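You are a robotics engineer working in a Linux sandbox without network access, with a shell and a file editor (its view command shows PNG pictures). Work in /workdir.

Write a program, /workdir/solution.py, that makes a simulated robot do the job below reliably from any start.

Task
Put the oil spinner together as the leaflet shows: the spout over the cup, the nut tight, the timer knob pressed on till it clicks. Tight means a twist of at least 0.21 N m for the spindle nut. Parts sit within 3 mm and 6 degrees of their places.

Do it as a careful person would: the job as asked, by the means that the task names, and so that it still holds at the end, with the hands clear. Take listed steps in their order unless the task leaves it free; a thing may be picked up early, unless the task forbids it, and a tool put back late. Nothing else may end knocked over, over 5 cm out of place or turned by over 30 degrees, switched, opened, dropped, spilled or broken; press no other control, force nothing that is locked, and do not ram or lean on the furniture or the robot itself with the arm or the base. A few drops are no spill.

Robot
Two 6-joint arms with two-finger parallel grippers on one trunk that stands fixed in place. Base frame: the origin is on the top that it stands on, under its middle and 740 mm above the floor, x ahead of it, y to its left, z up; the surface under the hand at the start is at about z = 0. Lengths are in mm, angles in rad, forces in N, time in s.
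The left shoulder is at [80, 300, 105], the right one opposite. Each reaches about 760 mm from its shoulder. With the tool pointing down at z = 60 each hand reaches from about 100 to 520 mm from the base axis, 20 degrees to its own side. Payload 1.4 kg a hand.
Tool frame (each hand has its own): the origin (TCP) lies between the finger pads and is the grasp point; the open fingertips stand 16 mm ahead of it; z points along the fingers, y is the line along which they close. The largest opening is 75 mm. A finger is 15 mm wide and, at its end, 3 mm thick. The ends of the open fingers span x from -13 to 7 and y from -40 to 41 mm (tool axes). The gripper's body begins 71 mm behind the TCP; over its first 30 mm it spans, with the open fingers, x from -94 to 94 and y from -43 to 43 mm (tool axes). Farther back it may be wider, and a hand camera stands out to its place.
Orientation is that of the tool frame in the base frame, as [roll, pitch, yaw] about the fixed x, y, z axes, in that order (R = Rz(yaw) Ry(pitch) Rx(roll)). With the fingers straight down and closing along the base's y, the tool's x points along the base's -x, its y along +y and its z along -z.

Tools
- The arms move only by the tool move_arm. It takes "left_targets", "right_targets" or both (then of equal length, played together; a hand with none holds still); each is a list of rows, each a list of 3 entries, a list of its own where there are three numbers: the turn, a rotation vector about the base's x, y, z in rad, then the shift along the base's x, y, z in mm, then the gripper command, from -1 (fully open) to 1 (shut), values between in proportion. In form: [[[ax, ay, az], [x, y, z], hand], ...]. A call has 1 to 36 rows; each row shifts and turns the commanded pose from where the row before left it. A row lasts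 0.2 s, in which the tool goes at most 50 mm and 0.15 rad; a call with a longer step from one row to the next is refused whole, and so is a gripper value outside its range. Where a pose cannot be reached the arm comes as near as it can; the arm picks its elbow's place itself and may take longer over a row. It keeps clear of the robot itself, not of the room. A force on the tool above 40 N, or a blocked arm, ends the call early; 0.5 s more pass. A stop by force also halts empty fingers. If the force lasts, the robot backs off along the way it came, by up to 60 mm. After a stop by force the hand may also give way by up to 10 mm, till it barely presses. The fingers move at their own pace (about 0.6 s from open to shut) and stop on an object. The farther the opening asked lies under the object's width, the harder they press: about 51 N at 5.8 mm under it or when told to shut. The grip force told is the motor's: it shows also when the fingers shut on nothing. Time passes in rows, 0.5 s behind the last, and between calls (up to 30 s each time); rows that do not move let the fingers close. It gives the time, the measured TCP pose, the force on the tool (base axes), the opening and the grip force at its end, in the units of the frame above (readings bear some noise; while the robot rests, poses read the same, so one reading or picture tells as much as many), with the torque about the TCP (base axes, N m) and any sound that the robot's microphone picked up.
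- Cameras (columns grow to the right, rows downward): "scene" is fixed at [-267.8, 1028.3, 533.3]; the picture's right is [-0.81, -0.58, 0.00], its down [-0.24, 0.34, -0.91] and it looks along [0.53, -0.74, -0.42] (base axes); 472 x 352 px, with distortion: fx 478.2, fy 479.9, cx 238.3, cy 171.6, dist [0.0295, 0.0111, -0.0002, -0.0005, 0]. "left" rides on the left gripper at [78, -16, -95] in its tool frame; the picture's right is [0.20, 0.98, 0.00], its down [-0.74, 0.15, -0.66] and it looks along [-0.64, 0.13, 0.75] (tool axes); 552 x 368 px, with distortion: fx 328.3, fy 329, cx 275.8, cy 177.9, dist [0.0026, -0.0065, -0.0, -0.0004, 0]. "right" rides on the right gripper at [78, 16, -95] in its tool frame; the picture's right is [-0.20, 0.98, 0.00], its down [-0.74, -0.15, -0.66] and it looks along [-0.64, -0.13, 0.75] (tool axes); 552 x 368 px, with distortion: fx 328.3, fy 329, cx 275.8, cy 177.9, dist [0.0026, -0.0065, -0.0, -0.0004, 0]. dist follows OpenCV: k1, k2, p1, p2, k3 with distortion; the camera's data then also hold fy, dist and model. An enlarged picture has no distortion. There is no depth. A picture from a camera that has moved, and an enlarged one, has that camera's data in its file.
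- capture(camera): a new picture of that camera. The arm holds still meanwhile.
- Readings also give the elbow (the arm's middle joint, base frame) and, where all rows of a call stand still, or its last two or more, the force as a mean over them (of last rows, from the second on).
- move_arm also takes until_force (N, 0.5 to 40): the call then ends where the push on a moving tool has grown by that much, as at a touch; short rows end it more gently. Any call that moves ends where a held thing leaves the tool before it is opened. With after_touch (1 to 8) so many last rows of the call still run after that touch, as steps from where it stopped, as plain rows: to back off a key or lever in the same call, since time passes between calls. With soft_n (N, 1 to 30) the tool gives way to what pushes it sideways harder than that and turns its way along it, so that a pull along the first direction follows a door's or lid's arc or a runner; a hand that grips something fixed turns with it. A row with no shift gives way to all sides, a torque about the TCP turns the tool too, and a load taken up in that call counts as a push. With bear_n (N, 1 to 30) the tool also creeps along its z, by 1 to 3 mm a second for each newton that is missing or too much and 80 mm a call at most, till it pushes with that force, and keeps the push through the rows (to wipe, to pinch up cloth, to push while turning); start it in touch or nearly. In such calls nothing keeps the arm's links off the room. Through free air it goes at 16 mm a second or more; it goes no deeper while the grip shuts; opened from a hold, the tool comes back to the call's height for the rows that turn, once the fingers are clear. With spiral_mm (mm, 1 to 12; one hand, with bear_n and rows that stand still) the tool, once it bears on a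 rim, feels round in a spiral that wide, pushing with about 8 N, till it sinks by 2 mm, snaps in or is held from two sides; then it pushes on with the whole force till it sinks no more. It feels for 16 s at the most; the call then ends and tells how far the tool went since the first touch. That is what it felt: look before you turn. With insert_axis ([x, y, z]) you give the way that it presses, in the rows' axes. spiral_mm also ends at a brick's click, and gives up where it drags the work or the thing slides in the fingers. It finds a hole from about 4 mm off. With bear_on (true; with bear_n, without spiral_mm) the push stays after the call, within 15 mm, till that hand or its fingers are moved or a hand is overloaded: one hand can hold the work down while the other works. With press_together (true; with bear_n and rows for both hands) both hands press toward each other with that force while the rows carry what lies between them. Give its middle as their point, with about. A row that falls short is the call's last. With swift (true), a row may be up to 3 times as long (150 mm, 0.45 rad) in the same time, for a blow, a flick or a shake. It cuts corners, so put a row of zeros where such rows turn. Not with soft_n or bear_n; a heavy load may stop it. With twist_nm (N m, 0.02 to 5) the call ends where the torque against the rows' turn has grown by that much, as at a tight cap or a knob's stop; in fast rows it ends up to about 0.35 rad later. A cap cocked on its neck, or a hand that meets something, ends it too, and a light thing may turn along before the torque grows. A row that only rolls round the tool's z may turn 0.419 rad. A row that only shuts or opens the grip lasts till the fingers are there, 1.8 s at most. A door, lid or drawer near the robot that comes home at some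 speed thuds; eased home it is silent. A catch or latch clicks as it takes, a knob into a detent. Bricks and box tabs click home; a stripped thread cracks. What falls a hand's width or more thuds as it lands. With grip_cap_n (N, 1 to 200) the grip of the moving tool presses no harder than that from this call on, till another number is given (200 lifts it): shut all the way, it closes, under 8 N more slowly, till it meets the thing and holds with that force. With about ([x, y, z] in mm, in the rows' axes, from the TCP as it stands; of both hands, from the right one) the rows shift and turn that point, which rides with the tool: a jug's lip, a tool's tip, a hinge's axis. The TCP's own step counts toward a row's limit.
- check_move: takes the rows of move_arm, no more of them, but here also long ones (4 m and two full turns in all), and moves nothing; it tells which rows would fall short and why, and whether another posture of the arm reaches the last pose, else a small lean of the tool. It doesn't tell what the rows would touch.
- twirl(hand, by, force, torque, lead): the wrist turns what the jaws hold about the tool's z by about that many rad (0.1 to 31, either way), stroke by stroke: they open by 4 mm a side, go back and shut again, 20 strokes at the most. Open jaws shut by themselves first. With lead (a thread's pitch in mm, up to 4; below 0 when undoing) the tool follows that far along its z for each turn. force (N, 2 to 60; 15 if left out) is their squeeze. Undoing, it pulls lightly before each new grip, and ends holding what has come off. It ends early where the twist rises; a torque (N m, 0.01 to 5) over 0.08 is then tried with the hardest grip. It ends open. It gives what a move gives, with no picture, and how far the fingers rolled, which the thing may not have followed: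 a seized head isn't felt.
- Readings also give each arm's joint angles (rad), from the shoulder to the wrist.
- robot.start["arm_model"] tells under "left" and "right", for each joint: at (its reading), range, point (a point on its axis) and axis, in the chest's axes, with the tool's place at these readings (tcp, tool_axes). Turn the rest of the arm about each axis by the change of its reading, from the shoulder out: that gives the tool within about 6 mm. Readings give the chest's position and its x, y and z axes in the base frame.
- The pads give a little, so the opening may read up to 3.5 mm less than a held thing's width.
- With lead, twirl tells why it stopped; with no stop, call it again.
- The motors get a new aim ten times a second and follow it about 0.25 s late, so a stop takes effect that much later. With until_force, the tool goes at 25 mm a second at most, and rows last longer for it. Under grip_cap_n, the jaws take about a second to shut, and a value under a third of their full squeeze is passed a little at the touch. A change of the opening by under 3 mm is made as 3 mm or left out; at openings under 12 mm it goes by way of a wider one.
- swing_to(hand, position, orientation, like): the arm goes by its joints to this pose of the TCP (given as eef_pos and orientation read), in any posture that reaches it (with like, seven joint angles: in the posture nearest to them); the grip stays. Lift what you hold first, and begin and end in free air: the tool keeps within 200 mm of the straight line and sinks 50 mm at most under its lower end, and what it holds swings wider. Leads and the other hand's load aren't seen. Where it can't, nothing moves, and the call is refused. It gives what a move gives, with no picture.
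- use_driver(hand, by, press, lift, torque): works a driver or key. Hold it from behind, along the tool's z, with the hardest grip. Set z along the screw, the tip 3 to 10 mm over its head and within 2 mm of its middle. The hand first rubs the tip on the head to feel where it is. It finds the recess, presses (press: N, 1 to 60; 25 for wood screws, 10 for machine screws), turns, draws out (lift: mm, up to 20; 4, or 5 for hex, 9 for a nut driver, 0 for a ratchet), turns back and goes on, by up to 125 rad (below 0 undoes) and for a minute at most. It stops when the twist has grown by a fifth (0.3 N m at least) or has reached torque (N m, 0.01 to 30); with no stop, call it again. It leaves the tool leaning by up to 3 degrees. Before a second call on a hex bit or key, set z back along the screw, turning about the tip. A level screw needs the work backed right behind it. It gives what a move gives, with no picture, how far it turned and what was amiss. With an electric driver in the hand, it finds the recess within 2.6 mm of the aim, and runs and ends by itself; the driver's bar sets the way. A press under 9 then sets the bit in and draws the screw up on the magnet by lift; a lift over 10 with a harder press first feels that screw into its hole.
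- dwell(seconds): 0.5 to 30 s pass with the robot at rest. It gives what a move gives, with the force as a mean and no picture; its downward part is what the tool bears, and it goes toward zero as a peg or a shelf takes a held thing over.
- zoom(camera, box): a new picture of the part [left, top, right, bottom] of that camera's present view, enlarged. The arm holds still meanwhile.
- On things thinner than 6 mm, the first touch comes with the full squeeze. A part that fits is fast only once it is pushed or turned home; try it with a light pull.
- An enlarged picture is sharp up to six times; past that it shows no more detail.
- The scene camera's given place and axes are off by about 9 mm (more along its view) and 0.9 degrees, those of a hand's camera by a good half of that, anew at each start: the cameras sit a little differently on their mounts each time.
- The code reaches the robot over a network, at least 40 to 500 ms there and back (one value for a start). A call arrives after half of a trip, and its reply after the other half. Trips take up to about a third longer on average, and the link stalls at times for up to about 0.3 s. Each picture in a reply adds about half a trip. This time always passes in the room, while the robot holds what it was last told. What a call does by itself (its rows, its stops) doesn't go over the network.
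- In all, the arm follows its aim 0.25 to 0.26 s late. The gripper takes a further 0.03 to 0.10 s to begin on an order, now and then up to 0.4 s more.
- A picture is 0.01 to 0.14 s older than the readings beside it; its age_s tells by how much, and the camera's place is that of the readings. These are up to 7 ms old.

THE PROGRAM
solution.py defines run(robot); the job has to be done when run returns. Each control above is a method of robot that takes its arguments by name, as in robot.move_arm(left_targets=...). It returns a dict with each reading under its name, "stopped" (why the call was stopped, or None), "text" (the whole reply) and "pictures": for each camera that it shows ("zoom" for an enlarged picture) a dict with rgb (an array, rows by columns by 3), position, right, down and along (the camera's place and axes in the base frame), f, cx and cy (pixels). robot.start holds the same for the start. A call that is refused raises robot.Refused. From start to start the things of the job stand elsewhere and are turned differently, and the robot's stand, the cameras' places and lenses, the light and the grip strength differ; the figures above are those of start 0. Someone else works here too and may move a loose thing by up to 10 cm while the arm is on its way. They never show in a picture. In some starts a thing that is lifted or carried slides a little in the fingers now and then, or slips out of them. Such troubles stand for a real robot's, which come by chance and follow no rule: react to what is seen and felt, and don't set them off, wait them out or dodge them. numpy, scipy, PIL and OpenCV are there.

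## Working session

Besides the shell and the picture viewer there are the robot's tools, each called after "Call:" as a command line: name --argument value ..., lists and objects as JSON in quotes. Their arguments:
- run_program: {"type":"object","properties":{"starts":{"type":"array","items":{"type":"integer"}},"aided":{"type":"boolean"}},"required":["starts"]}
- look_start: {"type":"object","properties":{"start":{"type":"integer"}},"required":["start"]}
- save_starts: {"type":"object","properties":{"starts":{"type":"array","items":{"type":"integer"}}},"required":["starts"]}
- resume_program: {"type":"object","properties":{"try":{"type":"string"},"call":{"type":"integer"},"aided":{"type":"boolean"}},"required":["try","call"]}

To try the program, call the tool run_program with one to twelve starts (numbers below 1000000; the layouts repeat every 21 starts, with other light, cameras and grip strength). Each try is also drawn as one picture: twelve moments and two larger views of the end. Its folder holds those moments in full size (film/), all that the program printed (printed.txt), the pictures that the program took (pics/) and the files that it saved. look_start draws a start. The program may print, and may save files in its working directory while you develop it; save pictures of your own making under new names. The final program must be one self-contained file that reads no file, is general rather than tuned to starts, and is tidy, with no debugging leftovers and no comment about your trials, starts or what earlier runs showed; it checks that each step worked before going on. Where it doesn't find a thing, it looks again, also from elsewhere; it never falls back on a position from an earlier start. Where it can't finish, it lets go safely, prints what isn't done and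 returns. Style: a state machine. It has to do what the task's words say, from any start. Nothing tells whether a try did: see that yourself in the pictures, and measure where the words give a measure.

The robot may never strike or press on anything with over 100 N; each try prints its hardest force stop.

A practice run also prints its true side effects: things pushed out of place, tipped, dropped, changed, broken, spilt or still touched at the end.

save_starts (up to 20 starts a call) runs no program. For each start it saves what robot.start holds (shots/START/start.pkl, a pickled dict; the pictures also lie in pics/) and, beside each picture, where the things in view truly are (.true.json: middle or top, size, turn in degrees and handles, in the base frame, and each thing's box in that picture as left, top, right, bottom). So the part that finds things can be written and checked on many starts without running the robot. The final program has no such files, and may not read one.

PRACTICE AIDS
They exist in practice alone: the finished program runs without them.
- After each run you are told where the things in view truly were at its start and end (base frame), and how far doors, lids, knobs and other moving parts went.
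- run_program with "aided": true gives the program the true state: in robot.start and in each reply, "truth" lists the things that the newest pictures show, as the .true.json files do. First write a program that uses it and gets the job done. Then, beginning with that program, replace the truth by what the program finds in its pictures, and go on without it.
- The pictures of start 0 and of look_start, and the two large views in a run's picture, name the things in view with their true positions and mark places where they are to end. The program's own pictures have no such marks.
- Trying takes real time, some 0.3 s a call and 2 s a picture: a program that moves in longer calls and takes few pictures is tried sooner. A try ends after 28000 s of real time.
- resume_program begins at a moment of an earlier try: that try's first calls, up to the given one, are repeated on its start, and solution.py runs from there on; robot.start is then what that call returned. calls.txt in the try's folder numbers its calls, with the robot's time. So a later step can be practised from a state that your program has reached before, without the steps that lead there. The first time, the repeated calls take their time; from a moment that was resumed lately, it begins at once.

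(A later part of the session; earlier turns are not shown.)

```bash
cd /workdir; ls; wc -l dev/*.py; cat mk.sh; cat dev/a_core.py dev/b_shapes.py
```

```text
__pycache__
dev
m1.png
m2.png
mk.sh
mont.py
pics
runs
shots
solution.py
start0
    36 dev/a1.py
    38 dev/a2.py
    38 dev/a3.py
    69 dev/a4.py
    29 dev/a5.py
    18 dev/a6.py
   161 dev/a_core.py
   135 dev/b_shapes.py
   264 dev/b_vision.py
   229 dev/c_world.py
   237 dev/d_motion.py
    23 dev/e1.py
    15 dev/e2.py
    53 dev/e3.py
   331 dev/e_eyes.py
   178 dev/e_plan.py
   325 dev/f_task.py
    42 dev/kin.py
    20 dev/off.py
    25 dev/offl.py
    11 dev/sh0.py
     4 dev/t1.py
    17 dev/t10.py
    26 dev/t11.py
    49 dev/t12.py
     9 dev/t13.py
    10 dev/t2.py
    22 dev/t3.py
     9 dev/t4.py
    13 dev/t5.py
    13 dev/t6.py
    16 dev/t7.py
    18 dev/t8.py
    19 dev/t9.py
    11 dev/vis.py
     1 dev/x.py
    21 dev/xh.py
    77 dev/z_dev.py
  2612 total
#!/bin/bash
cd /workdir/dev; cat a_core.py b_shapes.py b_vision.py c_world.py d_motion.py e_eyes.py e_plan.py f_task.py z_dev.py "$@" > /workdir/solution.py; python3 -m py_compile /workdir/solution.py
"""Assembles the oil spinner: cup, drum, seal, hub, basket, nut, lid, timer knob.

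The hand cameras fit shape models to edges. One Kalman filter holds the places of
the parts together with the arms' joint and camera errors, so that every picture
also calibrates the arm that took it. Lengths are in mm, angles in rad.
"""
from dataclasses import dataclass, field

import cv2
import numpy as np
from scipy.ndimage import gaussian_filter1d, maximum_filter, maximum_filter1d
from scipy.spatial import ConvexHull
from scipy.spatial.transform import Rotation

PI = np.pi
DEG = PI / 180
UP = np.array([0.0, 0.0, 1.0])
HANDS = ("left", "right")
SIDE = {"left": 1, "right": -1}
OTHER = {"left": "right", "right": "left"}


# ---------------------------------------------------------------- geometry

def turn(axis, angle):
    """Rotation(s) about the x (0), y (1) or z (2) axis."""
    angle = np.asarray(angle, float)
    i, j = (axis + 1) % 3, (axis + 2) % 3
    rot = np.zeros(angle.shape + (3, 3))
    rot[..., axis, axis] = 1
    rot[..., i, i] = rot[..., j, j] = np.cos(angle)
    rot[..., j, i] = np.sin(angle)
    rot[..., i, j] = -rot[..., j, i]
    return rot


def frame(position=(0, 0, 0), rot=np.eye(3)):
    position, rot = np.asarray(position, float), np.asarray(rot, float)
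    pose = np.zeros(np.broadcast_shapes(position.shape[:-1], rot.shape[:-2]) + (4, 4))
    pose[..., :3, :3], pose[..., :3, 3], pose[..., 3, 3] = rot, position, 1
    return pose


def inverse(pose):
    return np.linalg.inv(pose)


def apply(pose, points):
    """Points (n, 3) carried by one pose, or by each of many."""
    return np.asarray(points, float) @ np.swapaxes(pose[..., :3, :3], -1, -2) + pose[..., None, :3, 3]


def from_twist(twist):
    return frame(twist[..., :3], Rotation.from_rotvec(twist[..., 3:]).as_matrix())


def to_twist(pose):
    return np.concatenate([pose[..., :3, 3], Rotation.from_matrix(pose[..., :3, :3]).as_rotvec()], -1)


def shifted(pose, shift):
    return frame(pose[..., :3, 3] + shift, pose[..., :3, :3])


def turned_about(pose, point, angle):
    """The pose turned about the vertical through a point."""
    rot = turn(2, angle)
    return frame(point - rot @ point, rot) @ pose


def wrap(angle):
    return (angle + PI) % (2 * PI) - PI


def yaw_of(pose):
    return np.arctan2(pose[1, 0], pose[0, 0])


def tilt_of(pose):
    return np.arccos(np.clip(pose[2, 2], -1, 1))


def spread(shift, angle):
    return np.concatenate([np.broadcast_to(shift, 3), np.broadcast_to(angle, 3) * DEG])


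# ---------------------------------------------------------------- the arms

TOOL_DOWN = np.diag([-1.0, 1.0, -1.0])
UPPER_ARM = 264.0
FOREARM = np.array([245.0, 0.0, 60.0])
WRIST = 74.0
WRIST_TO_TCP = np.array([44.0, 0.0, 166.25])
JOINT_LOW = np.array([-2.5, -1.536, 0.42, -1.536, -1.35, -2.059])
JOINT_HIGH = np.array([2.5, 2.059, 3.0, 1.536, 1.35, 2.059])
FULL_GAP = 75.0


def root(hand):
    return np.array([60.0, 300.0 * SIDE[hand], 105.0])


def attitude(heading, lean):
    """Tool axes with level jaws, the fingers leaning from the vertical towards the heading."""
    return turn(2, heading) @ turn(1, -np.asarray(lean)) @ TOOL_DOWN


def chain(hand, q):
    """The tool's pose and the arm's joints (shoulder, elbow, wrist, wrist middle)."""
    q = np.moveaxis(np.asarray(q, float), -1, 0)
    plane = turn(2, q[0])
    shoulder = root(hand) + 20 * plane[..., 0]
    elbow = shoulder + UPPER_ARM * (plane @ turn(1, q[1]))[..., 2]
    wrist = elbow + plane @ turn(1, q[1] + q[2] - PI / 2) @ FOREARM
    rot = plane @ turn(1, q[1] + q[2] + q[3] - PI)
    middle = wrist - WRIST * rot[..., 2]
    rot = rot @ turn(0, q[4]) @ turn(2, q[5]) @ TOOL_DOWN
    return frame(middle + rot @ WRIST_TO_TCP, rot), (shoulder, elbow, wrist, middle)


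def forward(hand, q):
    return chain(hand, q)[0]


def solve(hand, pose):
    """Joint angles for tool pose(s), elbow up; a pose out of reach gives a stretched arm."""
    rot = pose[..., :3, :3]
    middle = pose[..., :3, 3] - rot @ WRIST_TO_TCP - root(hand)
    swing = np.arctan2(middle[..., 1], middle[..., 0])
    m = turn(2, -swing) @ rot @ TOOL_DOWN
    pitch = np.arctan2(m[..., 0, 2], m[..., 2, 2])
    out = np.hypot(middle[..., 0], middle[..., 1]) - 20 + WRIST * np.sin(pitch)
    up = middle[..., 2] + WRIST * np.cos(pitch)
    span, fore = np.hypot(out, up), np.linalg.norm(FOREARM)
    corner = np.arccos(np.clip((UPPER_ARM ** 2 + span ** 2 - fore ** 2) / (2 * UPPER_ARM * span), -1, 1))
    lift = PI / 2 - np.arctan2(up, out) - corner
    slope = np.arctan2(up - UPPER_ARM * np.cos(lift), out - UPPER_ARM * np.sin(lift))
    bend = np.arctan2(FOREARM[2], FOREARM[0]) - slope + PI / 2 - lift
    bend = np.where(span < UPPER_ARM + fore, bend, 0.0)
    return np.stack([swing, lift, bend, wrap(pitch + PI - lift - bend),
                     np.arcsin(np.clip(-m[..., 1, 2], -1, 1)), np.arctan2(m[..., 1, 0], m[..., 1, 1])], -1)


def joint_room(q):
    return np.minimum(q - JOINT_LOW, JOINT_HIGH - q).min(-1)


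def gravity_torques(hand, q, load):
    """Rough torques (N m) that the arm's weight and a load (kg, place in the tool) put on the joints."""
    tool, (shoulder, elbow, wrist, middle) = chain(hand, q)
    masses = [(1.4, (shoulder + elbow) / 2, 1), (1.0, (elbow + wrist) / 2, 2), (0.8, middle, 3),
              (0.7, apply(tool, [[-40, 0, -90]])[..., 0, :], 5), (load[0], apply(tool, [load[1]])[..., 0, :], 5)]
    plane = turn(2, q[..., 0])
    side_axis = (plane @ turn(1, q[..., 1:4].sum(-1) - PI))[..., 0]
    joints = [(shoulder, plane[..., 1]), (elbow, plane[..., 1]), (wrist, plane[..., 1]),
              (middle, side_axis), (middle, -tool[..., :3, 2])]
    torques = np.zeros(q.shape)
    for index, (point, axis) in enumerate(joints, 1):
        arm = sum(mass * (place - point) for mass, place, last in masses if last >= index)
        torques[..., index] = 0.00981 * (arm[..., 0] * axis[..., 1] - arm[..., 1] * axis[..., 0])
    return torques


# ---------------------------------------------------------------- shapes

@dataclass
class Piece:
    """A convex piece whose outline, between two heights, shows as an edge."""
    points: np.ndarray
    colour: str = ""
    samples: int = 48
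    slack: float = 0.25
    heights: tuple = (-np.inf, np.inf)


@dataclass
class Shape:
    """A part: its edges, its bulk as upright cylinders (x, y, radius, low, high, wall) and its grip."""
    pieces: list
    solids: list
    radius: float
    height: float
    colour: str = ""
    mass: float = 0.02
    grip_height: float = 0.0
    grip_width: float = 0.0
    squeeze: float = 25.0
    lean: float = 25.0
    seat: tuple = (0, 0, 0)
    entry: float = 0.0
    fall: float = 0.0
    skin: np.ndarray = field(init=False)
    opaque: list = None

    def __post_init__(self):
        self.opaque = self.opaque or self.solids
        self.footprint = max(radius for x, y, radius, *_ in self.solids if x == y == 0)
        self.skin = np.vstack([lathe((radius, low), (radius, (low + high) / 2), (radius, high), at=(x, y),
                                     steps=int(6 + radius / 4)) for x, y, radius, low, high, _ in self.solids])


def lathe(*profile, at=(0, 0), steps=64):
    angles = np.linspace(0, 2 * PI, steps, endpoint=False)
    return np.vstack([np.column_stack([at[0] + r * np.cos(angles), at[1] + r * np.sin(angles), np.full(steps, z)])
                      for r, z in profile])


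def fillet(radius, height, size):
    return [(radius - size + size * np.cos(a), height - size + size * np.sin(a)) for a in np.linspace(0, PI / 2, 5)]


def block(xs, ys, zs):
    return np.array([[x, y, z] for x in xs for y in ys for z in zs], float)


def washer(radius, height, bevel, colour):
    body = lathe((radius - bevel, 0), (radius, bevel), (radius, height - bevel), (radius - bevel, height))
    return [Piece(body, colour, 70), Piece(lathe((6.9, height)), "", 16)]


BOARD = 8.0
SPINDLE_TOP = 222.0
TIMER_X = 116.8
RING_X = -130.8
TIMER_BOX = np.vstack([lathe((3.3, 6), *fillet(3.3, 55.1, 3.3), at=(x, y), steps=16)
                       for x in (73, 142) for y in (-26.8, 26.8)])
SPOUT = np.vstack([lathe((5.8, 0), steps=20)[:, ::-1] + end for end in ([88.7, 0, 18.1], [127.5, 0, 15.6])])
LID_KNOB = [(0, 0, 15.6, 46.8, 60, 0), (0, 0, 11.8, 34, 46.8, 0)]
SHAPES = {
    "base": Shape(
        [Piece(lathe((90.5, 6), *fillet(90.5, 83.2, 8.8), (15, 86.1)), "blue", 90, 0.4),
         Piece(TIMER_BOX, "blue", 50, 0.4),
         Piece(lathe((4.5, 106), (4.5, 204), steps=24), "", 50, 0.25, (108, 202)),
         Piece(lathe((3.8, 204), (3.8, 220), (2.8, SPINDLE_TOP), steps=24), "", 24, 0.25, (206, np.inf)),
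         Piece(lathe((15.7, 86), (15.7, 103), (12.7, 106)), "", 20, 0.4),
         Piece(lathe((3, 55), (3, 67.5), (2, 69), at=(TIMER_X, 0), steps=24), "", 14, 0.25, (56, np.inf))]
        + [Piece(block((-96.3, -92.1), (y - 2.5, y + 2.5), (70, 108.9)), "black", 14, 0.4, (84, np.inf))
           for y in (-10.3, 10.3)],
        [(0, 0, 90.5, 6, 84, 0), (0, 0, 15.7, 84, 106, 0), (0, 0, 4.5, 106, SPINDLE_TOP, 0),
         (TIMER_X, 0, 3, 55, 69, 0), (RING_X, 0, 32, 0, 13, 3), (-94, -10, 3.2, 70, 109, 0), (-94, 10, 3.2, 70, 109, 0)]
        + [(x, y, 17, 0, 55, 0) for x in (95, 113, 131) for y in (-15, 15)]
        + [(x, 0, radius, 0, 5, 0) for x, radius in ((-120, 58), (0, 105), (105, 55))],
        90.5, 80, "blue"),
    "cup": Shape(
        [Piece(lathe((25.4, 0), (26.4, 1), (28, 56)), "yellow", 70), Piece(lathe((26.4, 56)), "", 40)],
        [(0, 0, 27.2, 0, 56, 2)], 28, 56, "yellow",
        grip_height=42, grip_width=55, squeeze=9, seat=(RING_X, 0, 6), entry=13),
    "drum": Shape(
        [Piece(lathe((90, 126.5), (89, 128)), "", 80, 0.3), Piece(lathe((86, 127)), "", 80, 0.3),
         Piece(lathe((86.7, 0), (88.7, 2), (88.7, 120)), "", 70, 0.4, (-1, 118)), Piece(SPOUT, "", 30, 0.3),
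         Piece(lathe((20.1, 19)), "", 16, 0.5)],
        [(0, 0, 89, 0, 128, 3), (0, 0, 87, 0, 2, 0), (0, 0, 20, 0, 19, 4)]
        + [(x, 0, 6, 11, 23, 0) for x in (98, 110, 122)],
        88, 128, "steel", mass=0.45, grip_height=108, grip_width=3, squeeze=200, lean=52,
        seat=(0, 0, 86), entry=SPINDLE_TOP),
    "seal": Shape(washer(22, 12, 1.5, "red"), [(0, 0, 22, 0, 12, 0)], 21, 12, "red",
                  grip_height=10.5, grip_width=44, squeeze=14, seat=(0, 0, 106), entry=SPINDLE_TOP, fall=55),
    "hub": Shape(washer(27, 16, 0.8, "brass"), [(0, 0, 27, 0, 16, 0)], 26.5, 16, "brass", mass=0.2,
                 grip_height=11.5, grip_width=54, squeeze=30, seat=(0, 0, 118), entry=SPINDLE_TOP, fall=45),
    "basket": Shape(
        [Piece(lathe((75, 68.5), (74, 70)), "", 80, 0.3), Piece(lathe((72.4, 69)), "", 80, 0.3),
         Piece(lathe((10.7, 3), (10.7, 70)), "", 40, 0.3, (10, np.inf)), Piece(lathe((5.6, 69)), "black", 14, 0.4),
         Piece(lathe((74.4, 0), (74.4, 66)), "", 40, 0.8, (4, 64))],
        [(0, 0, 75, 0, 70, 2.5), (0, 0, 73, 0, 2, 0), (0, 0, 10.7, 0, 70, 0)], 73.7, 70, "steel", mass=0.2,
        grip_height=54, grip_width=21.4, squeeze=35, seat=(0, 0, 134), entry=SPINDLE_TOP),
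    "nut": Shape(
        [Piece(lathe((15.8, 10.3), (15.8, 23), (15, 24)), "black", 60),
         Piece(lathe((7.6, 0), (7.6, 10.3)), "black", 24), Piece(lathe((5, 24)), "", 12)],
        [(0, 0, 16, 10.3, 24, 0), (0, 0, 7.6, 0, 10.3, 0)], 15.5, 24, "black",
        grip_height=19, grip_width=32, squeeze=22, lean=32, seat=(0, 0, 204), entry=SPINDLE_TOP),
    "lid": Shape(
        [Piece(lathe((14.6, 46.8), (15.6, 47.8), *fillet(15.6, 60, 2)), "black", 44),
         Piece(lathe((11.8, 34), (11.8, 46.8)), "black", 16, 0.4), Piece(lathe((92, 7.3), (92, 9.3)), "", 100, 0.4)],
        LID_KNOB + [(0, 0, 92, 7, 11, 0), (0, 0, 84.5, 0, 16, 0),
         (0, 0, 68, 16, 26, 0), (0, 0, 42, 26, 35, 0)], 15, 60, "black", mass=0.12,
        grip_height=55, grip_width=31, squeeze=30, lean=35, seat=(0, 0, 207), entry=224, opaque=LID_KNOB),
    "knob": Shape(
        [Piece(lathe((15, 0), (15, 11.2), *fillet(13.9, 21, 3.3)), "white", 60),
         Piece(lathe((12.9, 20)), "white", 30, 0.7)], [(0, 0, 15, 0, 21, 0)],
        13.5, 21, "white", grip_height=15, grip_width=30, squeeze=200, lean=0, seat=(TIMER_X, 0, 56), entry=69),
}
ORDER = ("cup", "drum", "seal", "hub", "basket", "nut", "lid", "knob")

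# A finger, from its inner face outwards: height along the tool, reach along -x, thickness.
FINGER_LEVELS = [(16, -6, 3.5), (7, -14, 5), (-4, -25, 7.5), (-15, -38, 12), (-27, -54, 17), (-36, -72, 22),
                 (-43, -96, 27), (-57, -96, 28), (-70, -94, 22)]
FINGER = np.vstack([block(np.linspace(6.5, reach, int((6.5 - reach) / 11) + 2), (1, thickness), [z])
                    for z, reach, thickness in FINGER_LEVELS])
FINGER_PLANES = np.unique(ConvexHull(FINGER).equations.round(5), axis=0)
HOUSING = block(np.linspace(-94, 6, 7), np.linspace(-43, 43, 6), (-71, -88))
HOUSING_PLANES = np.unique(ConvexHull(np.vstack([HOUSING, block((-75, -13), (-31, 31), [-200])])).equations.round(5),
                           axis=0)
TIP = np.vstack([block((5.4, -5.3), (1.1, 2.7), [16]), block((6.4, -6.3), (1.1, 3.7), [15]),
                 block((6.5, -23.1), (1.1, 7), [-4])])
FINGERTIPS = [Piece((TIP + [0, FULL_GAP / 2, 0]) * [1, side, 1], "black", 50, 0.2, (-2, np.inf)) for side in (1, -1)]
PAD = np.array([0.0, 0.0, 10.0])
```

```bash
cd /workdir; cat dev/c_world.py dev/d_motion.py
```

```text
# ---------------------------------------------------------------- what is known of the world

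ARM_DOUBT = np.concatenate([np.full(6, 1.2 * DEG), np.array([0, 0.1, 0.15, 0.4, 0.5, 0.5]) * DEG,
                            np.array([0.15, 0.2, 0.2, 0.3, 0.3, 0.3]) * DEG, spread([3, 3, 6], 0.5)])
OFFSETS, FLEX, WANDER, MOUNT = (slice(k, k + 6) for k in range(0, 24, 6))


class World:
    """A Kalman filter over both arms' errors and the poses of the parts.

    An arm's true joints are its readings plus fixed offsets, flex under gravity and a
    slowly wandering rest. A part's pose is kept relative to what carries it: the table
    (None), the spinner's base or a hand.
    """

    def __init__(self, mounts):
        self.mounts = mounts
        self.slots = {hand: slice(24 * i, 24 * i + 24) for i, hand in enumerate(HANDS)}
        self.slots.update({name: slice(48 + 6 * i, 54 + 6 * i) for i, name in enumerate(SHAPES)})
        self.state = np.zeros(48 + 6 * len(SHAPES))
        self.covariance = np.diag(np.concatenate([ARM_DOUBT, ARM_DOUBT, np.zeros(6 * len(SHAPES))]) ** 2)
        self.poses, self.carrier, self.joints = {}, {}, {}
        self.gap = dict.fromkeys(HANDS, FULL_GAP)
        self.unexplored = SPINDLE_TOP + 15
        self.leaflet_x = 535.0

    def held(self, hand):
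        return next((name for name in self.poses if self.carrier[name] == hand), None)

    def load(self, hand):
        name = self.held(hand)
        if name is None:
            return 0.0, np.zeros(3)
        return SHAPES[name].mass, apply(self.poses[name], [UP * SHAPES[name].height / 3])[0]

    def joint_errors(self, hand, q, state=None):
        arm = (self.state if state is None else state)[..., self.slots[hand]]
        return arm[..., OFFSETS] + arm[..., FLEX] * gravity_torques(hand, q, self.load(hand)) + arm[..., WANDER]

    def true_joints(self, hand, state=None):
        return self.joints[hand] + self.joint_errors(hand, self.joints[hand], state)

    def tool(self, hand, state=None):
        return forward(hand, self.true_joints(hand, state))

    def mount(self, hand, state=None):
        return self.mounts[hand] @ from_twist((self.state if state is None else state)[..., self.slots[hand]][..., MOUNT])

    def camera(self, hand, state=None):
        return self.tool(hand, state) @ self.mount(hand, state)

    def pose(self, name, state=None):
        if name in HANDS:
            return self.tool(name, state)
        pose = self.poses[name] if state is None else self.poses[name] @ from_twist(state[..., self.slots[name]])
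        return pose if self.carrier[name] is None else self.pose(self.carrier[name], state) @ pose

    def position(self, name):
        return self.pose(name)[:3, 3]

    def read(self, hand, joints, gap):
        """Takes new readings; the farther the arm went, the less its wandering error stays the same."""
        travel = np.linalg.norm(joints - self.joints.get(hand, joints))
        kept = np.exp(-travel / 1.0 - (0.01 if travel > 0.004 else 0))
        index = np.arange(len(self.state))[self.slots[hand]][WANDER]
        self.state[index] *= kept
        self.covariance[index] *= kept
        self.covariance[:, index] *= kept
        self.covariance[index, index] += (1 - kept ** 2) * ARM_DOUBT[WANDER] ** 2
        self.joints[hand], self.gap[hand] = joints, gap

    def put(self, name, pose, doubt, carrier=None):
        """Starts a part's estimate afresh from a pose in the base frame."""
        slot = self.slots[name]
        self.poses[name] = pose if carrier is None else inverse(self.pose(carrier)) @ pose
        self.carrier[name] = carrier
        self.covariance[slot], self.covariance[:, slot] = 0, 0
        self.covariance[slot, slot] = np.diag(doubt ** 2)

    def hand_over(self, name, carrier):
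        """Gives a part another carrier, keeping what is known of its pose."""
        states = self.state + 1e-5 * np.vstack([np.zeros(len(self.state)), np.eye(len(self.state))])
        poses = self.pose(name, states)
        if carrier:
            poses = inverse(self.pose(carrier, states)) @ poses
        change = np.eye(len(self.state))
        change[self.slots[name]] = to_twist(inverse(poses[0]) @ poses[1:]).T / 1e-5
        self.covariance = change @ self.covariance @ change.T
        self.poses[name], self.carrier[name] = poses[0], carrier

    def loosen(self, name, doubt):
        self.covariance[self.slots[name], self.slots[name]] += np.diag(doubt ** 2)

    def forget(self, name):
        self.poses.pop(name, None)
        self.carrier.pop(name, None)

    def snapshot(self):
        return self.state.copy(), self.covariance.copy(), dict(self.poses), dict(self.carrier)

    def restore(self, snapshot):
        self.state, self.covariance, self.poses, self.carrier = (item.copy() for item in snapshot)

    def linearise(self, viewer, name, state):
        """A thing's pose in a hand's camera or in a part's frame, and how its twist changes with the state."""
        step = 1e-5
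        states = state + step * np.vstack([np.zeros(len(state)), np.eye(len(state))])
        poses = inverse((self.camera if viewer in HANDS else self.pose)(viewer, states)) @ self.pose(name, states)
        return poses[0], to_twist(inverse(poses[0]) @ poses[1:]).T / step

    def expect(self, viewer, name):
        pose, jacobian = self.linearise(viewer, name, self.state)
        return pose, jacobian @ self.covariance @ jacobian.T + np.diag(spread(0.1, 0.03) ** 2)

    def update(self, hand, name, fit):
        change = np.zeros(len(self.state))
        for _ in range(3):
            pose, jacobian = self.linearise(hand, name, self.state + change)
            twist = to_twist(inverse(fit.pose) @ pose) - jacobian @ change
            cross = self.covariance @ jacobian.T
            gain = cross @ np.linalg.inv(np.eye(6) + fit.information @ jacobian @ cross)
            change = gain @ (fit.vector - fit.information @ twist)
        self.state += change
        self.covariance -= gain @ fit.information @ cross.T
        self.covariance = (self.covariance + self.covariance.T) / 2
        for part in self.poses:
            self.poses[part] = self.poses[part] @ from_twist(self.state[self.slots[part]])
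        self.state[48:] = 0

    def hidden(self, eye, points, ignore=(), hands=HANDS):
        """Which points (base frame) the parts and the arms hide from an eye."""
        result = np.zeros(np.broadcast_shapes(eye.shape, points.shape)[:-1], bool)
        for name in self.poses:
            if name not in ignore:
                back = inverse(self.pose(name))
                result |= behind_solids(apply(back, eye), apply(back, points), SHAPES[name].opaque)
        for hand in hands:
            back = inverse(self.tool(hand))
            result |= behind_gripper(apply(back, eye), apply(back, points), self.gap[hand], 1.5)
            centres, radii = link_spheres(hand, self.true_joints(hand))
            result |= behind_spheres(eye, points, centres[4:], 0.7 * radii[4:])
        return result

    def clearance(self, hand, q, gap=None, held=None, ignore=(), floor=BOARD, finger_floor=None):
        """The least distance from the arm, at each row of joint angles, to anything around it.

        held is a (name, pose in the tool) pair. floor is the height below which things may lie.
        """
        points, radii, tool_count = arm_spheres(hand, q, self.gap[hand] if gap is None else gap, self.mounts[hand])
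        if held:
            skin = apply(forward(hand, q) @ held[1], SHAPES[held[0]].skin).astype(np.float32)
            points = np.concatenate([skin, points], 1)
            radii = np.concatenate([np.zeros(skin.shape[1], np.float32), radii])
            tool_count += skin.shape[1]
        x, y, z = np.moveaxis(points, -1, 0)
        floor = np.where(radii > 0, floor, floor if finger_floor is None else finger_floor)
        spinner_y = self.position("base")[1] if "base" in self.poses else 0.0
        leaflet = np.maximum(np.maximum((self.leaflet_x + 0.58 * z - x) * 0.86, abs(y - spinner_y) - 250), z - 270)
        pole = np.hypot(x + np.maximum(z - 60, 0) * 0.15, y) - 55
        least = (np.minimum(np.minimum(z - floor, 730 - x), np.minimum(leaflet, pole)) - radii).min(1)
        for name in self.poses:
            if name not in ignore and self.carrier[name] != hand:
                local = apply(inverse(self.pose(name)).astype(np.float32), points)
                least = np.minimum(least, solid_distance(local, radii, SHAPES[name].solids))
        if OTHER[hand] not in ignore:
            others = link_spheres(OTHER[hand], self.true_joints(OTHER[hand]))
            least = np.minimum(least, sphere_distance(points[:, ::2], radii[::2], *others))
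        shoulder, elbow = chain(hand, q)[1][:2]
        own = np.stack([shoulder - [20, 0, 70]] + [shoulder + share * (elbow - shoulder) for share in (0, 0.25, 0.5)], 1)
        own = np.linalg.norm(points[:, :tool_count:2, None] - own[:, None], axis=-1).min(-1)
        return np.minimum(least, (own - radii[:tool_count:2]).min(1) - 52)


def solid_distance(points, radii, solids):
    least = np.full(len(points), 1e3)
    reach = max(np.hypot(x, y) + radius for x, y, radius, *_ in solids)
    near = (np.hypot(points[..., 0], points[..., 1]) < reach + radii + 40) & (points[..., 2] < SPINDLE_TOP + radii + 40)
    if near.any():
        rows, columns = np.nonzero(near)
        px, py, pz = points[near].T
        distance = np.full(len(rows), 1e3)
        for x, y, radius, low, high, wall in solids:
            out = np.hypot(px - x, py - y) - radius
            out = np.maximum(out, -out - wall) if wall else out
            over = np.maximum(low - pz, pz - high)
            gap = np.hypot(np.maximum(out, 0), np.maximum(over, 0)) + np.minimum(np.maximum(out, over), 0)
            distance = np.minimum(distance, gap)
        np.minimum.at(least, rows, distance - radii[columns])
    return least


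def sphere_distance(points, radii, centres, sizes):
    squares = (points ** 2).sum(-1)[..., None] - 2 * points @ centres.T + (centres ** 2).sum(-1)
    return ((np.sqrt(np.maximum(squares, 0)) - sizes).min(-1) - radii).min(-1)


def link_spheres(hand, q):
    """A few large spheres that cover a whole arm."""
    tool, (shoulder, elbow, wrist, middle) = chain(hand, q)
    gripper = apply(tool, [[0, -30, -8], [0, 30, -8], [-45, -25, -62], [-45, 25, -62], [-44, 0, -125],
                           [80, 0, -100], [30, 0, -110]])
    links = [shoulder - 70 * UP, middle] + [a + share * (b - a) for a, b in ((shoulder, elbow), (elbow, wrist))
                                            for share in (0.1, 0.4, 0.7, 1.0)]
    return np.vstack([gripper, links]), np.array([30, 30, 62, 62, 50, 34, 25, 60, 70] + [55] * 8)


def gripper_spheres(gap, mount):
    """Points with radii on the gripper and its camera, in the tool's frame."""
    camera = mount[:3, 3] - 6 * mount[:3, 2]
    stalk = [camera + share * (np.array([-18, 0, -118]) - camera) for share in np.linspace(0.15, 0.9, 7)]
    fingers = [(FINGER + [0, gap / 2, 0]) * [1, side, 1] for side in (1, -1)]
    motors = [[-44, 0, -108], [-44, 0, -135], [-44, 0, -166], [-85, 0, -103]]
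    points = np.vstack([camera, stalk, motors, *fingers, HOUSING])
    radii = np.zeros(len(points))
    radii[:12] = [14] + [7] * 7 + [32, 32, 36, 20]
    return points, radii


def arm_spheres(hand, q, gap, mount):
    """Points with radii on the gripper and the outer links, for rows of joint angles."""
    tool, (_, elbow, wrist, middle) = chain(hand, q)
    local, radii = gripper_spheres(gap, mount)
    outward = (turn(2, q[:, 0]) @ turn(1, q[:, 1:4].sum(-1) - PI))[..., 0]
    links = [middle + 55 * outward, middle + 80 * outward, (wrist + middle) / 2]
    links += [wrist + share * (elbow - wrist) for share in (0, 0.2, 0.4, 0.6, 0.8)]
    points = np.concatenate([apply(tool, local), np.stack(links, 1)], 1)
    return points.astype(np.float32), np.concatenate([radii, [38, 38, 40] + [48] * 5]).astype(np.float32), len(local)


# ---------------------------------------------------------------- moving

class Trouble(Exception):
    """A step did not go as planned."""


def joint_reading(hand, reply):
    raw, side = reply[hand + "_joint angles"], SIDE[hand]
    return np.array([-side * raw[0], raw[1], raw[3], raw[4], side * (raw[5] - PI / 2), side * raw[6]])


def tool_reading(hand, reply):
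    return frame(reply[hand + "_eef_pos"], Rotation.from_euler("xyz", reply[hand + "_orientation"]).as_matrix())


def between(start, end, count):
    """Poses on the straight way from one pose to another."""
    shares = np.linspace(0, 1, count)[:, None]
    spin = Rotation.from_matrix(end[:3, :3] @ start[:3, :3].T).as_rotvec()
    return frame(start[:3, 3] + shares * (end[:3, 3] - start[:3, 3]),
                 Rotation.from_rotvec(shares * spin).as_matrix() @ start[:3, :3])


def steps_of(poses):
    return (Rotation.from_matrix(poses[1:, :3, :3] @ np.swapaxes(poses[:-1, :3, :3], 1, 2)).as_rotvec(),
            np.diff(poses[:, :3, 3], axis=0))


class Arm:
    """One arm. Its joints are soft and sticky, so each command leads the wanted angle by the friction."""

    def __init__(self, hand, robot, world, rng):
        self.hand, self.robot, self.world, self.rng = hand, robot, world, rng
        self.command = world.joints[hand].copy()
        self.bias, self.friction = np.zeros(6), np.zeros(6)
        self.grip = -1.0
        self.reply = robot.start
        self.home = solve(hand, frame([230, 370 * SIDE[hand], 420], attitude(0.4 * SIDE[hand], 72 * DEG)))

    @property
    def joints(self):
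        return self.world.true_joints(self.hand)

    @property
    def tool(self):
        return self.world.tool(self.hand)

    @property
    def gap(self):
        return self.world.gap[self.hand]

    def send(self, commands, **options):
        """Plays joint commands; tells why the robot stopped early, if it did."""
        poses = forward(self.hand, np.vstack([self.command, commands]))
        rows = []
        for spin, shift in zip(*steps_of(poses)):
            parts = int(max(np.linalg.norm(spin) / 0.148, np.linalg.norm(shift) / 49)) + 1
            rows += [[(spin / parts).tolist(), (shift / parts).tolist(), self.grip]] * parts
        before, stopped = self.world.joints[self.hand], None
        for first in range(0, len(rows), 36):
            self.reply = self.robot.move_arm(**{self.hand + "_targets": rows[first:first + 36]}, **options)
            for hand in HANDS:
                self.world.read(hand, joint_reading(hand, self.reply), self.reply[hand + "_finger_gap"])
            stopped = self.reply["stopped"] or ("out of reach" if "out of reach" in self.reply["text"] else None)
            if stopped:
                break
        now = self.world.joints[self.hand]
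        if stopped:
            self.command = now + self.bias
            return stopped
        last_way = self.last_way(np.vstack([self.command, commands]))
        self.command = np.array(commands[-1])
        lag = self.command - now
        self.bias = np.clip(self.bias, lag - self.friction, lag + self.friction)
        slid = (abs(now - before) > 0.004) & (last_way * (lag - self.bias) > 0)
        self.bias = np.where(slid, (self.bias + lag - self.friction * last_way) / 2, self.bias)
        return None

    @staticmethod
    def last_way(commands):
        way = np.zeros(6)
        for step in np.diff(commands, axis=0):
            way = np.where(abs(step) > 0.001, np.sign(step), way)
        return way

    def measure_friction(self):
        """Rocks all joints to and fro: the lag behind the command changes by twice the friction."""
        middle, lags = self.command.copy(), []
        for way in (1, -1):
            end = middle + way * np.array([0.04, 0.04, -0.04, 0.06, 0.06, 0.06])
            self.send(np.vstack([np.linspace(self.command, end, 6)[1:], end]))
            lags.append(self.command - self.world.joints[self.hand])
        self.friction = np.clip(abs(lags[0] - lags[1]) / 2 * 0.9, 0.001, 0.04)
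        self.bias = (lags[0] + lags[1]) / 2

    def commands_for(self, path, pace):
        """Commands that take the true joints along a path at up to pace mm a row, eased at both ends."""
        path = path - self.world.joint_errors(self.hand, path)
        path[0] = self.world.joints[self.hand]
        spins, shifts = steps_of(forward(self.hand, path))
        cost = np.max([np.linalg.norm(spins, axis=1) * 310, np.linalg.norm(shifts, axis=1),
                       abs(np.diff(path, axis=0)).max(1) * 250], axis=0) / pace + 1e-6
        marks = np.concatenate([[0], np.cumsum(cost)])
        count = int(np.ceil(marks[-1])) + 2
        index = np.arange(count)
        speed = np.minimum(np.minimum(index + 1, count - index), 3.0)
        times = np.concatenate([[0], np.cumsum(speed)]) / speed.sum() * marks[-1]
        wanted = np.column_stack([np.interp(times, marks, path[:, k]) for k in range(6)])
        lead = np.clip(self.command - wanted[0] - self.bias, -self.friction, self.friction)
        commands = []
        for step, joints in zip(np.diff(wanted, axis=0), wanted[1:]):
            lead = np.clip(lead + step * self.friction / 0.001, -self.friction, self.friction)
            commands.append(joints + self.bias + lead)
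        return np.clip(commands + commands[-1:], JOINT_LOW + 0.003, JOINT_HIGH - 0.003)

    def follow(self, path, pace=40.0, **options):
        stopped = self.send(self.commands_for(np.vstack([self.joints, path]), pace), **options)
        if stopped:
            raise Trouble(f"the {self.hand} arm stopped: {stopped}")

    def line(self, pose, pace=15.0, **options):
        path = solve(self.hand, between(self.tool, pose, 12))[1:]
        if joint_room(path[2:]).min() < 0:
            raise Trouble(f"the {self.hand} arm cannot reach there")
        self.follow(path, pace, **options)

    def settle(self, pose, tolerance=0.8, pace=15.0):
        """Goes straight to a pose and corrects until the readings agree with it."""
        for _ in range(4):
            miss = to_twist(inverse(pose) @ self.tool)
            if np.linalg.norm(miss[:3]) < tolerance and np.linalg.norm(miss[3:]) < tolerance * 0.8 * DEG:
                return
            self.line(pose, pace)

    def open(self, gap=FULL_GAP):
        grip = float(np.clip(1 - 2 * gap / FULL_GAP, -1, 1))
        if grip != self.grip:
            self.grip = grip
            self.send([self.command])

    def close(self, force):
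        self.grip = 1.0
        for _ in range(3):
            gap = self.gap
            self.send([self.command] * 2, grip_cap_n=float(force))
            if self.reply[self.hand + "_gripper_force"] > 0.6 * min(force, 40) or abs(self.gap - gap) < 0.3:
                return

    def held(self):
        name = self.world.held(self.hand)
        return name and (name, self.world.poses[name])

    def clear_path(self, start, end, margin, floor):
        """Whether the straight way between two joint poses keeps the margin; its ends may be tighter."""
        path = np.linspace(start, end, int(abs(end - start).max() / 0.045) + 3)
        held = self.held()
        if held and (forward(self.hand, path) @ held[1])[:, 2, 2].min() < np.cos((14 if held[0] == "drum" else 35) * DEG):
            return False
        if self.world.clearance(self.hand, path[len(path) // 4::max(len(path) // 4, 1)], held=held, floor=-50).min() < 0:
            return False
        clearance = self.world.clearance(self.hand, path, held=held, floor=floor)
        gone = abs(path - start).max(1), abs(path - end).max(1)
        wanted = np.minimum(margin, np.minimum(clearance[0] - 2.5 + 40 * gone[0], clearance[-1] - 2.5 + 40 * gone[1]))
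        return bool((clearance >= wanted).all())

    def route(self, goal, floor, margin=18.0):
        """Joint poses that lead to a goal round the obstacles, or None."""
        start, held = self.joints, self.held()
        if self.clear_path(start, goal, margin, floor):
            return [start, goal]
        count = 1500
        swing = self.rng.uniform(min(start[0], goal[0]) - 0.4, max(start[0], goal[0]) + 0.4, count)
        reach, heading = self.rng.uniform(150, 540, count), swing + self.rng.normal(0, 0.6, count)
        places = root(self.hand) + np.column_stack([reach * np.cos(swing), reach * np.sin(swing),
                                                    self.rng.uniform(20, 340, count)])
        if held:
            rot = inverse(held[1])[:3, :3]
            rot = turn(2, heading - np.arctan2(-rot[0, 1], rot[1, 1])) @ turn(1, -self.rng.normal(0, 0.1, count)) @ rot
        else:
            rot = attitude(heading, self.rng.uniform(0, 1.3, count))
        vias = solve(self.hand, frame(places, rot))
        mixes = start + self.rng.random((count, 1)) * (goal - start) + self.rng.normal(0, 0.3, (count, 6))
        vias = np.vstack([vias, mixes])
        vias = vias[joint_room(vias) > 0.08]
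        vias = vias[np.argsort(np.linalg.norm(vias - start, axis=1) + np.linalg.norm(vias - goal, axis=1))[:700]]
        vias = vias[self.world.clearance(self.hand, vias, held=held, floor=floor) > margin + 4]
        vias = np.vstack([vias[:25], vias[25::max(len(vias) // 50, 1)]])
        from_start, to_goal = [], []
        for via in vias:
            first, second = self.clear_path(start, via, margin, floor), self.clear_path(via, goal, margin, floor)
            if first and second:
                return [start, via, goal]
            from_start += [via] * first
            to_goal += [via] * second
        pairs = sorted(((a, b) for a in from_start for b in to_goal), key=lambda pair: np.linalg.norm(pair[0] - pair[1]))
        return next(([start, a, b, goal] for a, b in pairs[:60] if self.clear_path(a, b, margin, floor)), None)

    def travel(self, goal, floor=None):
        """Goes to joint angles through free air; tells whether it found a way."""
        floor = max(self.world.unexplored, 30.0) if floor is None else floor
        route = self.route(goal, floor) or self.route(goal, floor, 8.0)
        if route:
            path = np.vstack([np.linspace(a, b, 12)[1:] for a, b in zip(route, route[1:])])
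            self.follow(path, 28.0 if self.world.held(self.hand) else 42.0)
        return bool(route)

    def withdraw(self):
        """Backs away from what is near, by the freest of a few short ways."""
        for _ in range(4):
            start, tool = self.joints, self.tool
            if self.world.clearance(self.hand, start[None], held=self.held())[0] > 18:
                return
            shifts = [30 * (up * UP - back * tool[:3, 2]) for up, back in ((1, 0), (0.6, 0.6), (0, 1), (-0.3, 1.2))]
            paths = [solve(self.hand, between(tool, shifted(tool, shift), 7)) for shift in shifts]
            paths += [np.linspace(start, start + step, 7) for step in ([0, -0.09, 0, 0, 0, 0], [0, 0, -0.1, 0, 0, 0])]
            paths = [path for path in paths if joint_room(path[3:]).min() > 0.005]
            if not paths:
                return
            free = [self.world.clearance(self.hand, path[1:], held=self.held()) for path in paths]
            self.follow(paths[int(np.argmax([row.min() + 0.2 * min(row[-1], 20) for row in free]))][1:], 12)

    def go(self, pose):
        goal = solve(self.hand, pose)
        if joint_room(goal) < 0.01 or not self.travel(goal):
            raise Trouble(f"the {self.hand} arm finds no free way")

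    @property
    def parked(self):
        return abs(self.home - self.joints).max() < 0.1

    def park(self):
        if not self.parked and not self.travel(self.home):
            self.withdraw()
            if not self.travel(self.home):
                raise Trouble(f"the {self.hand} arm finds no way back")
```

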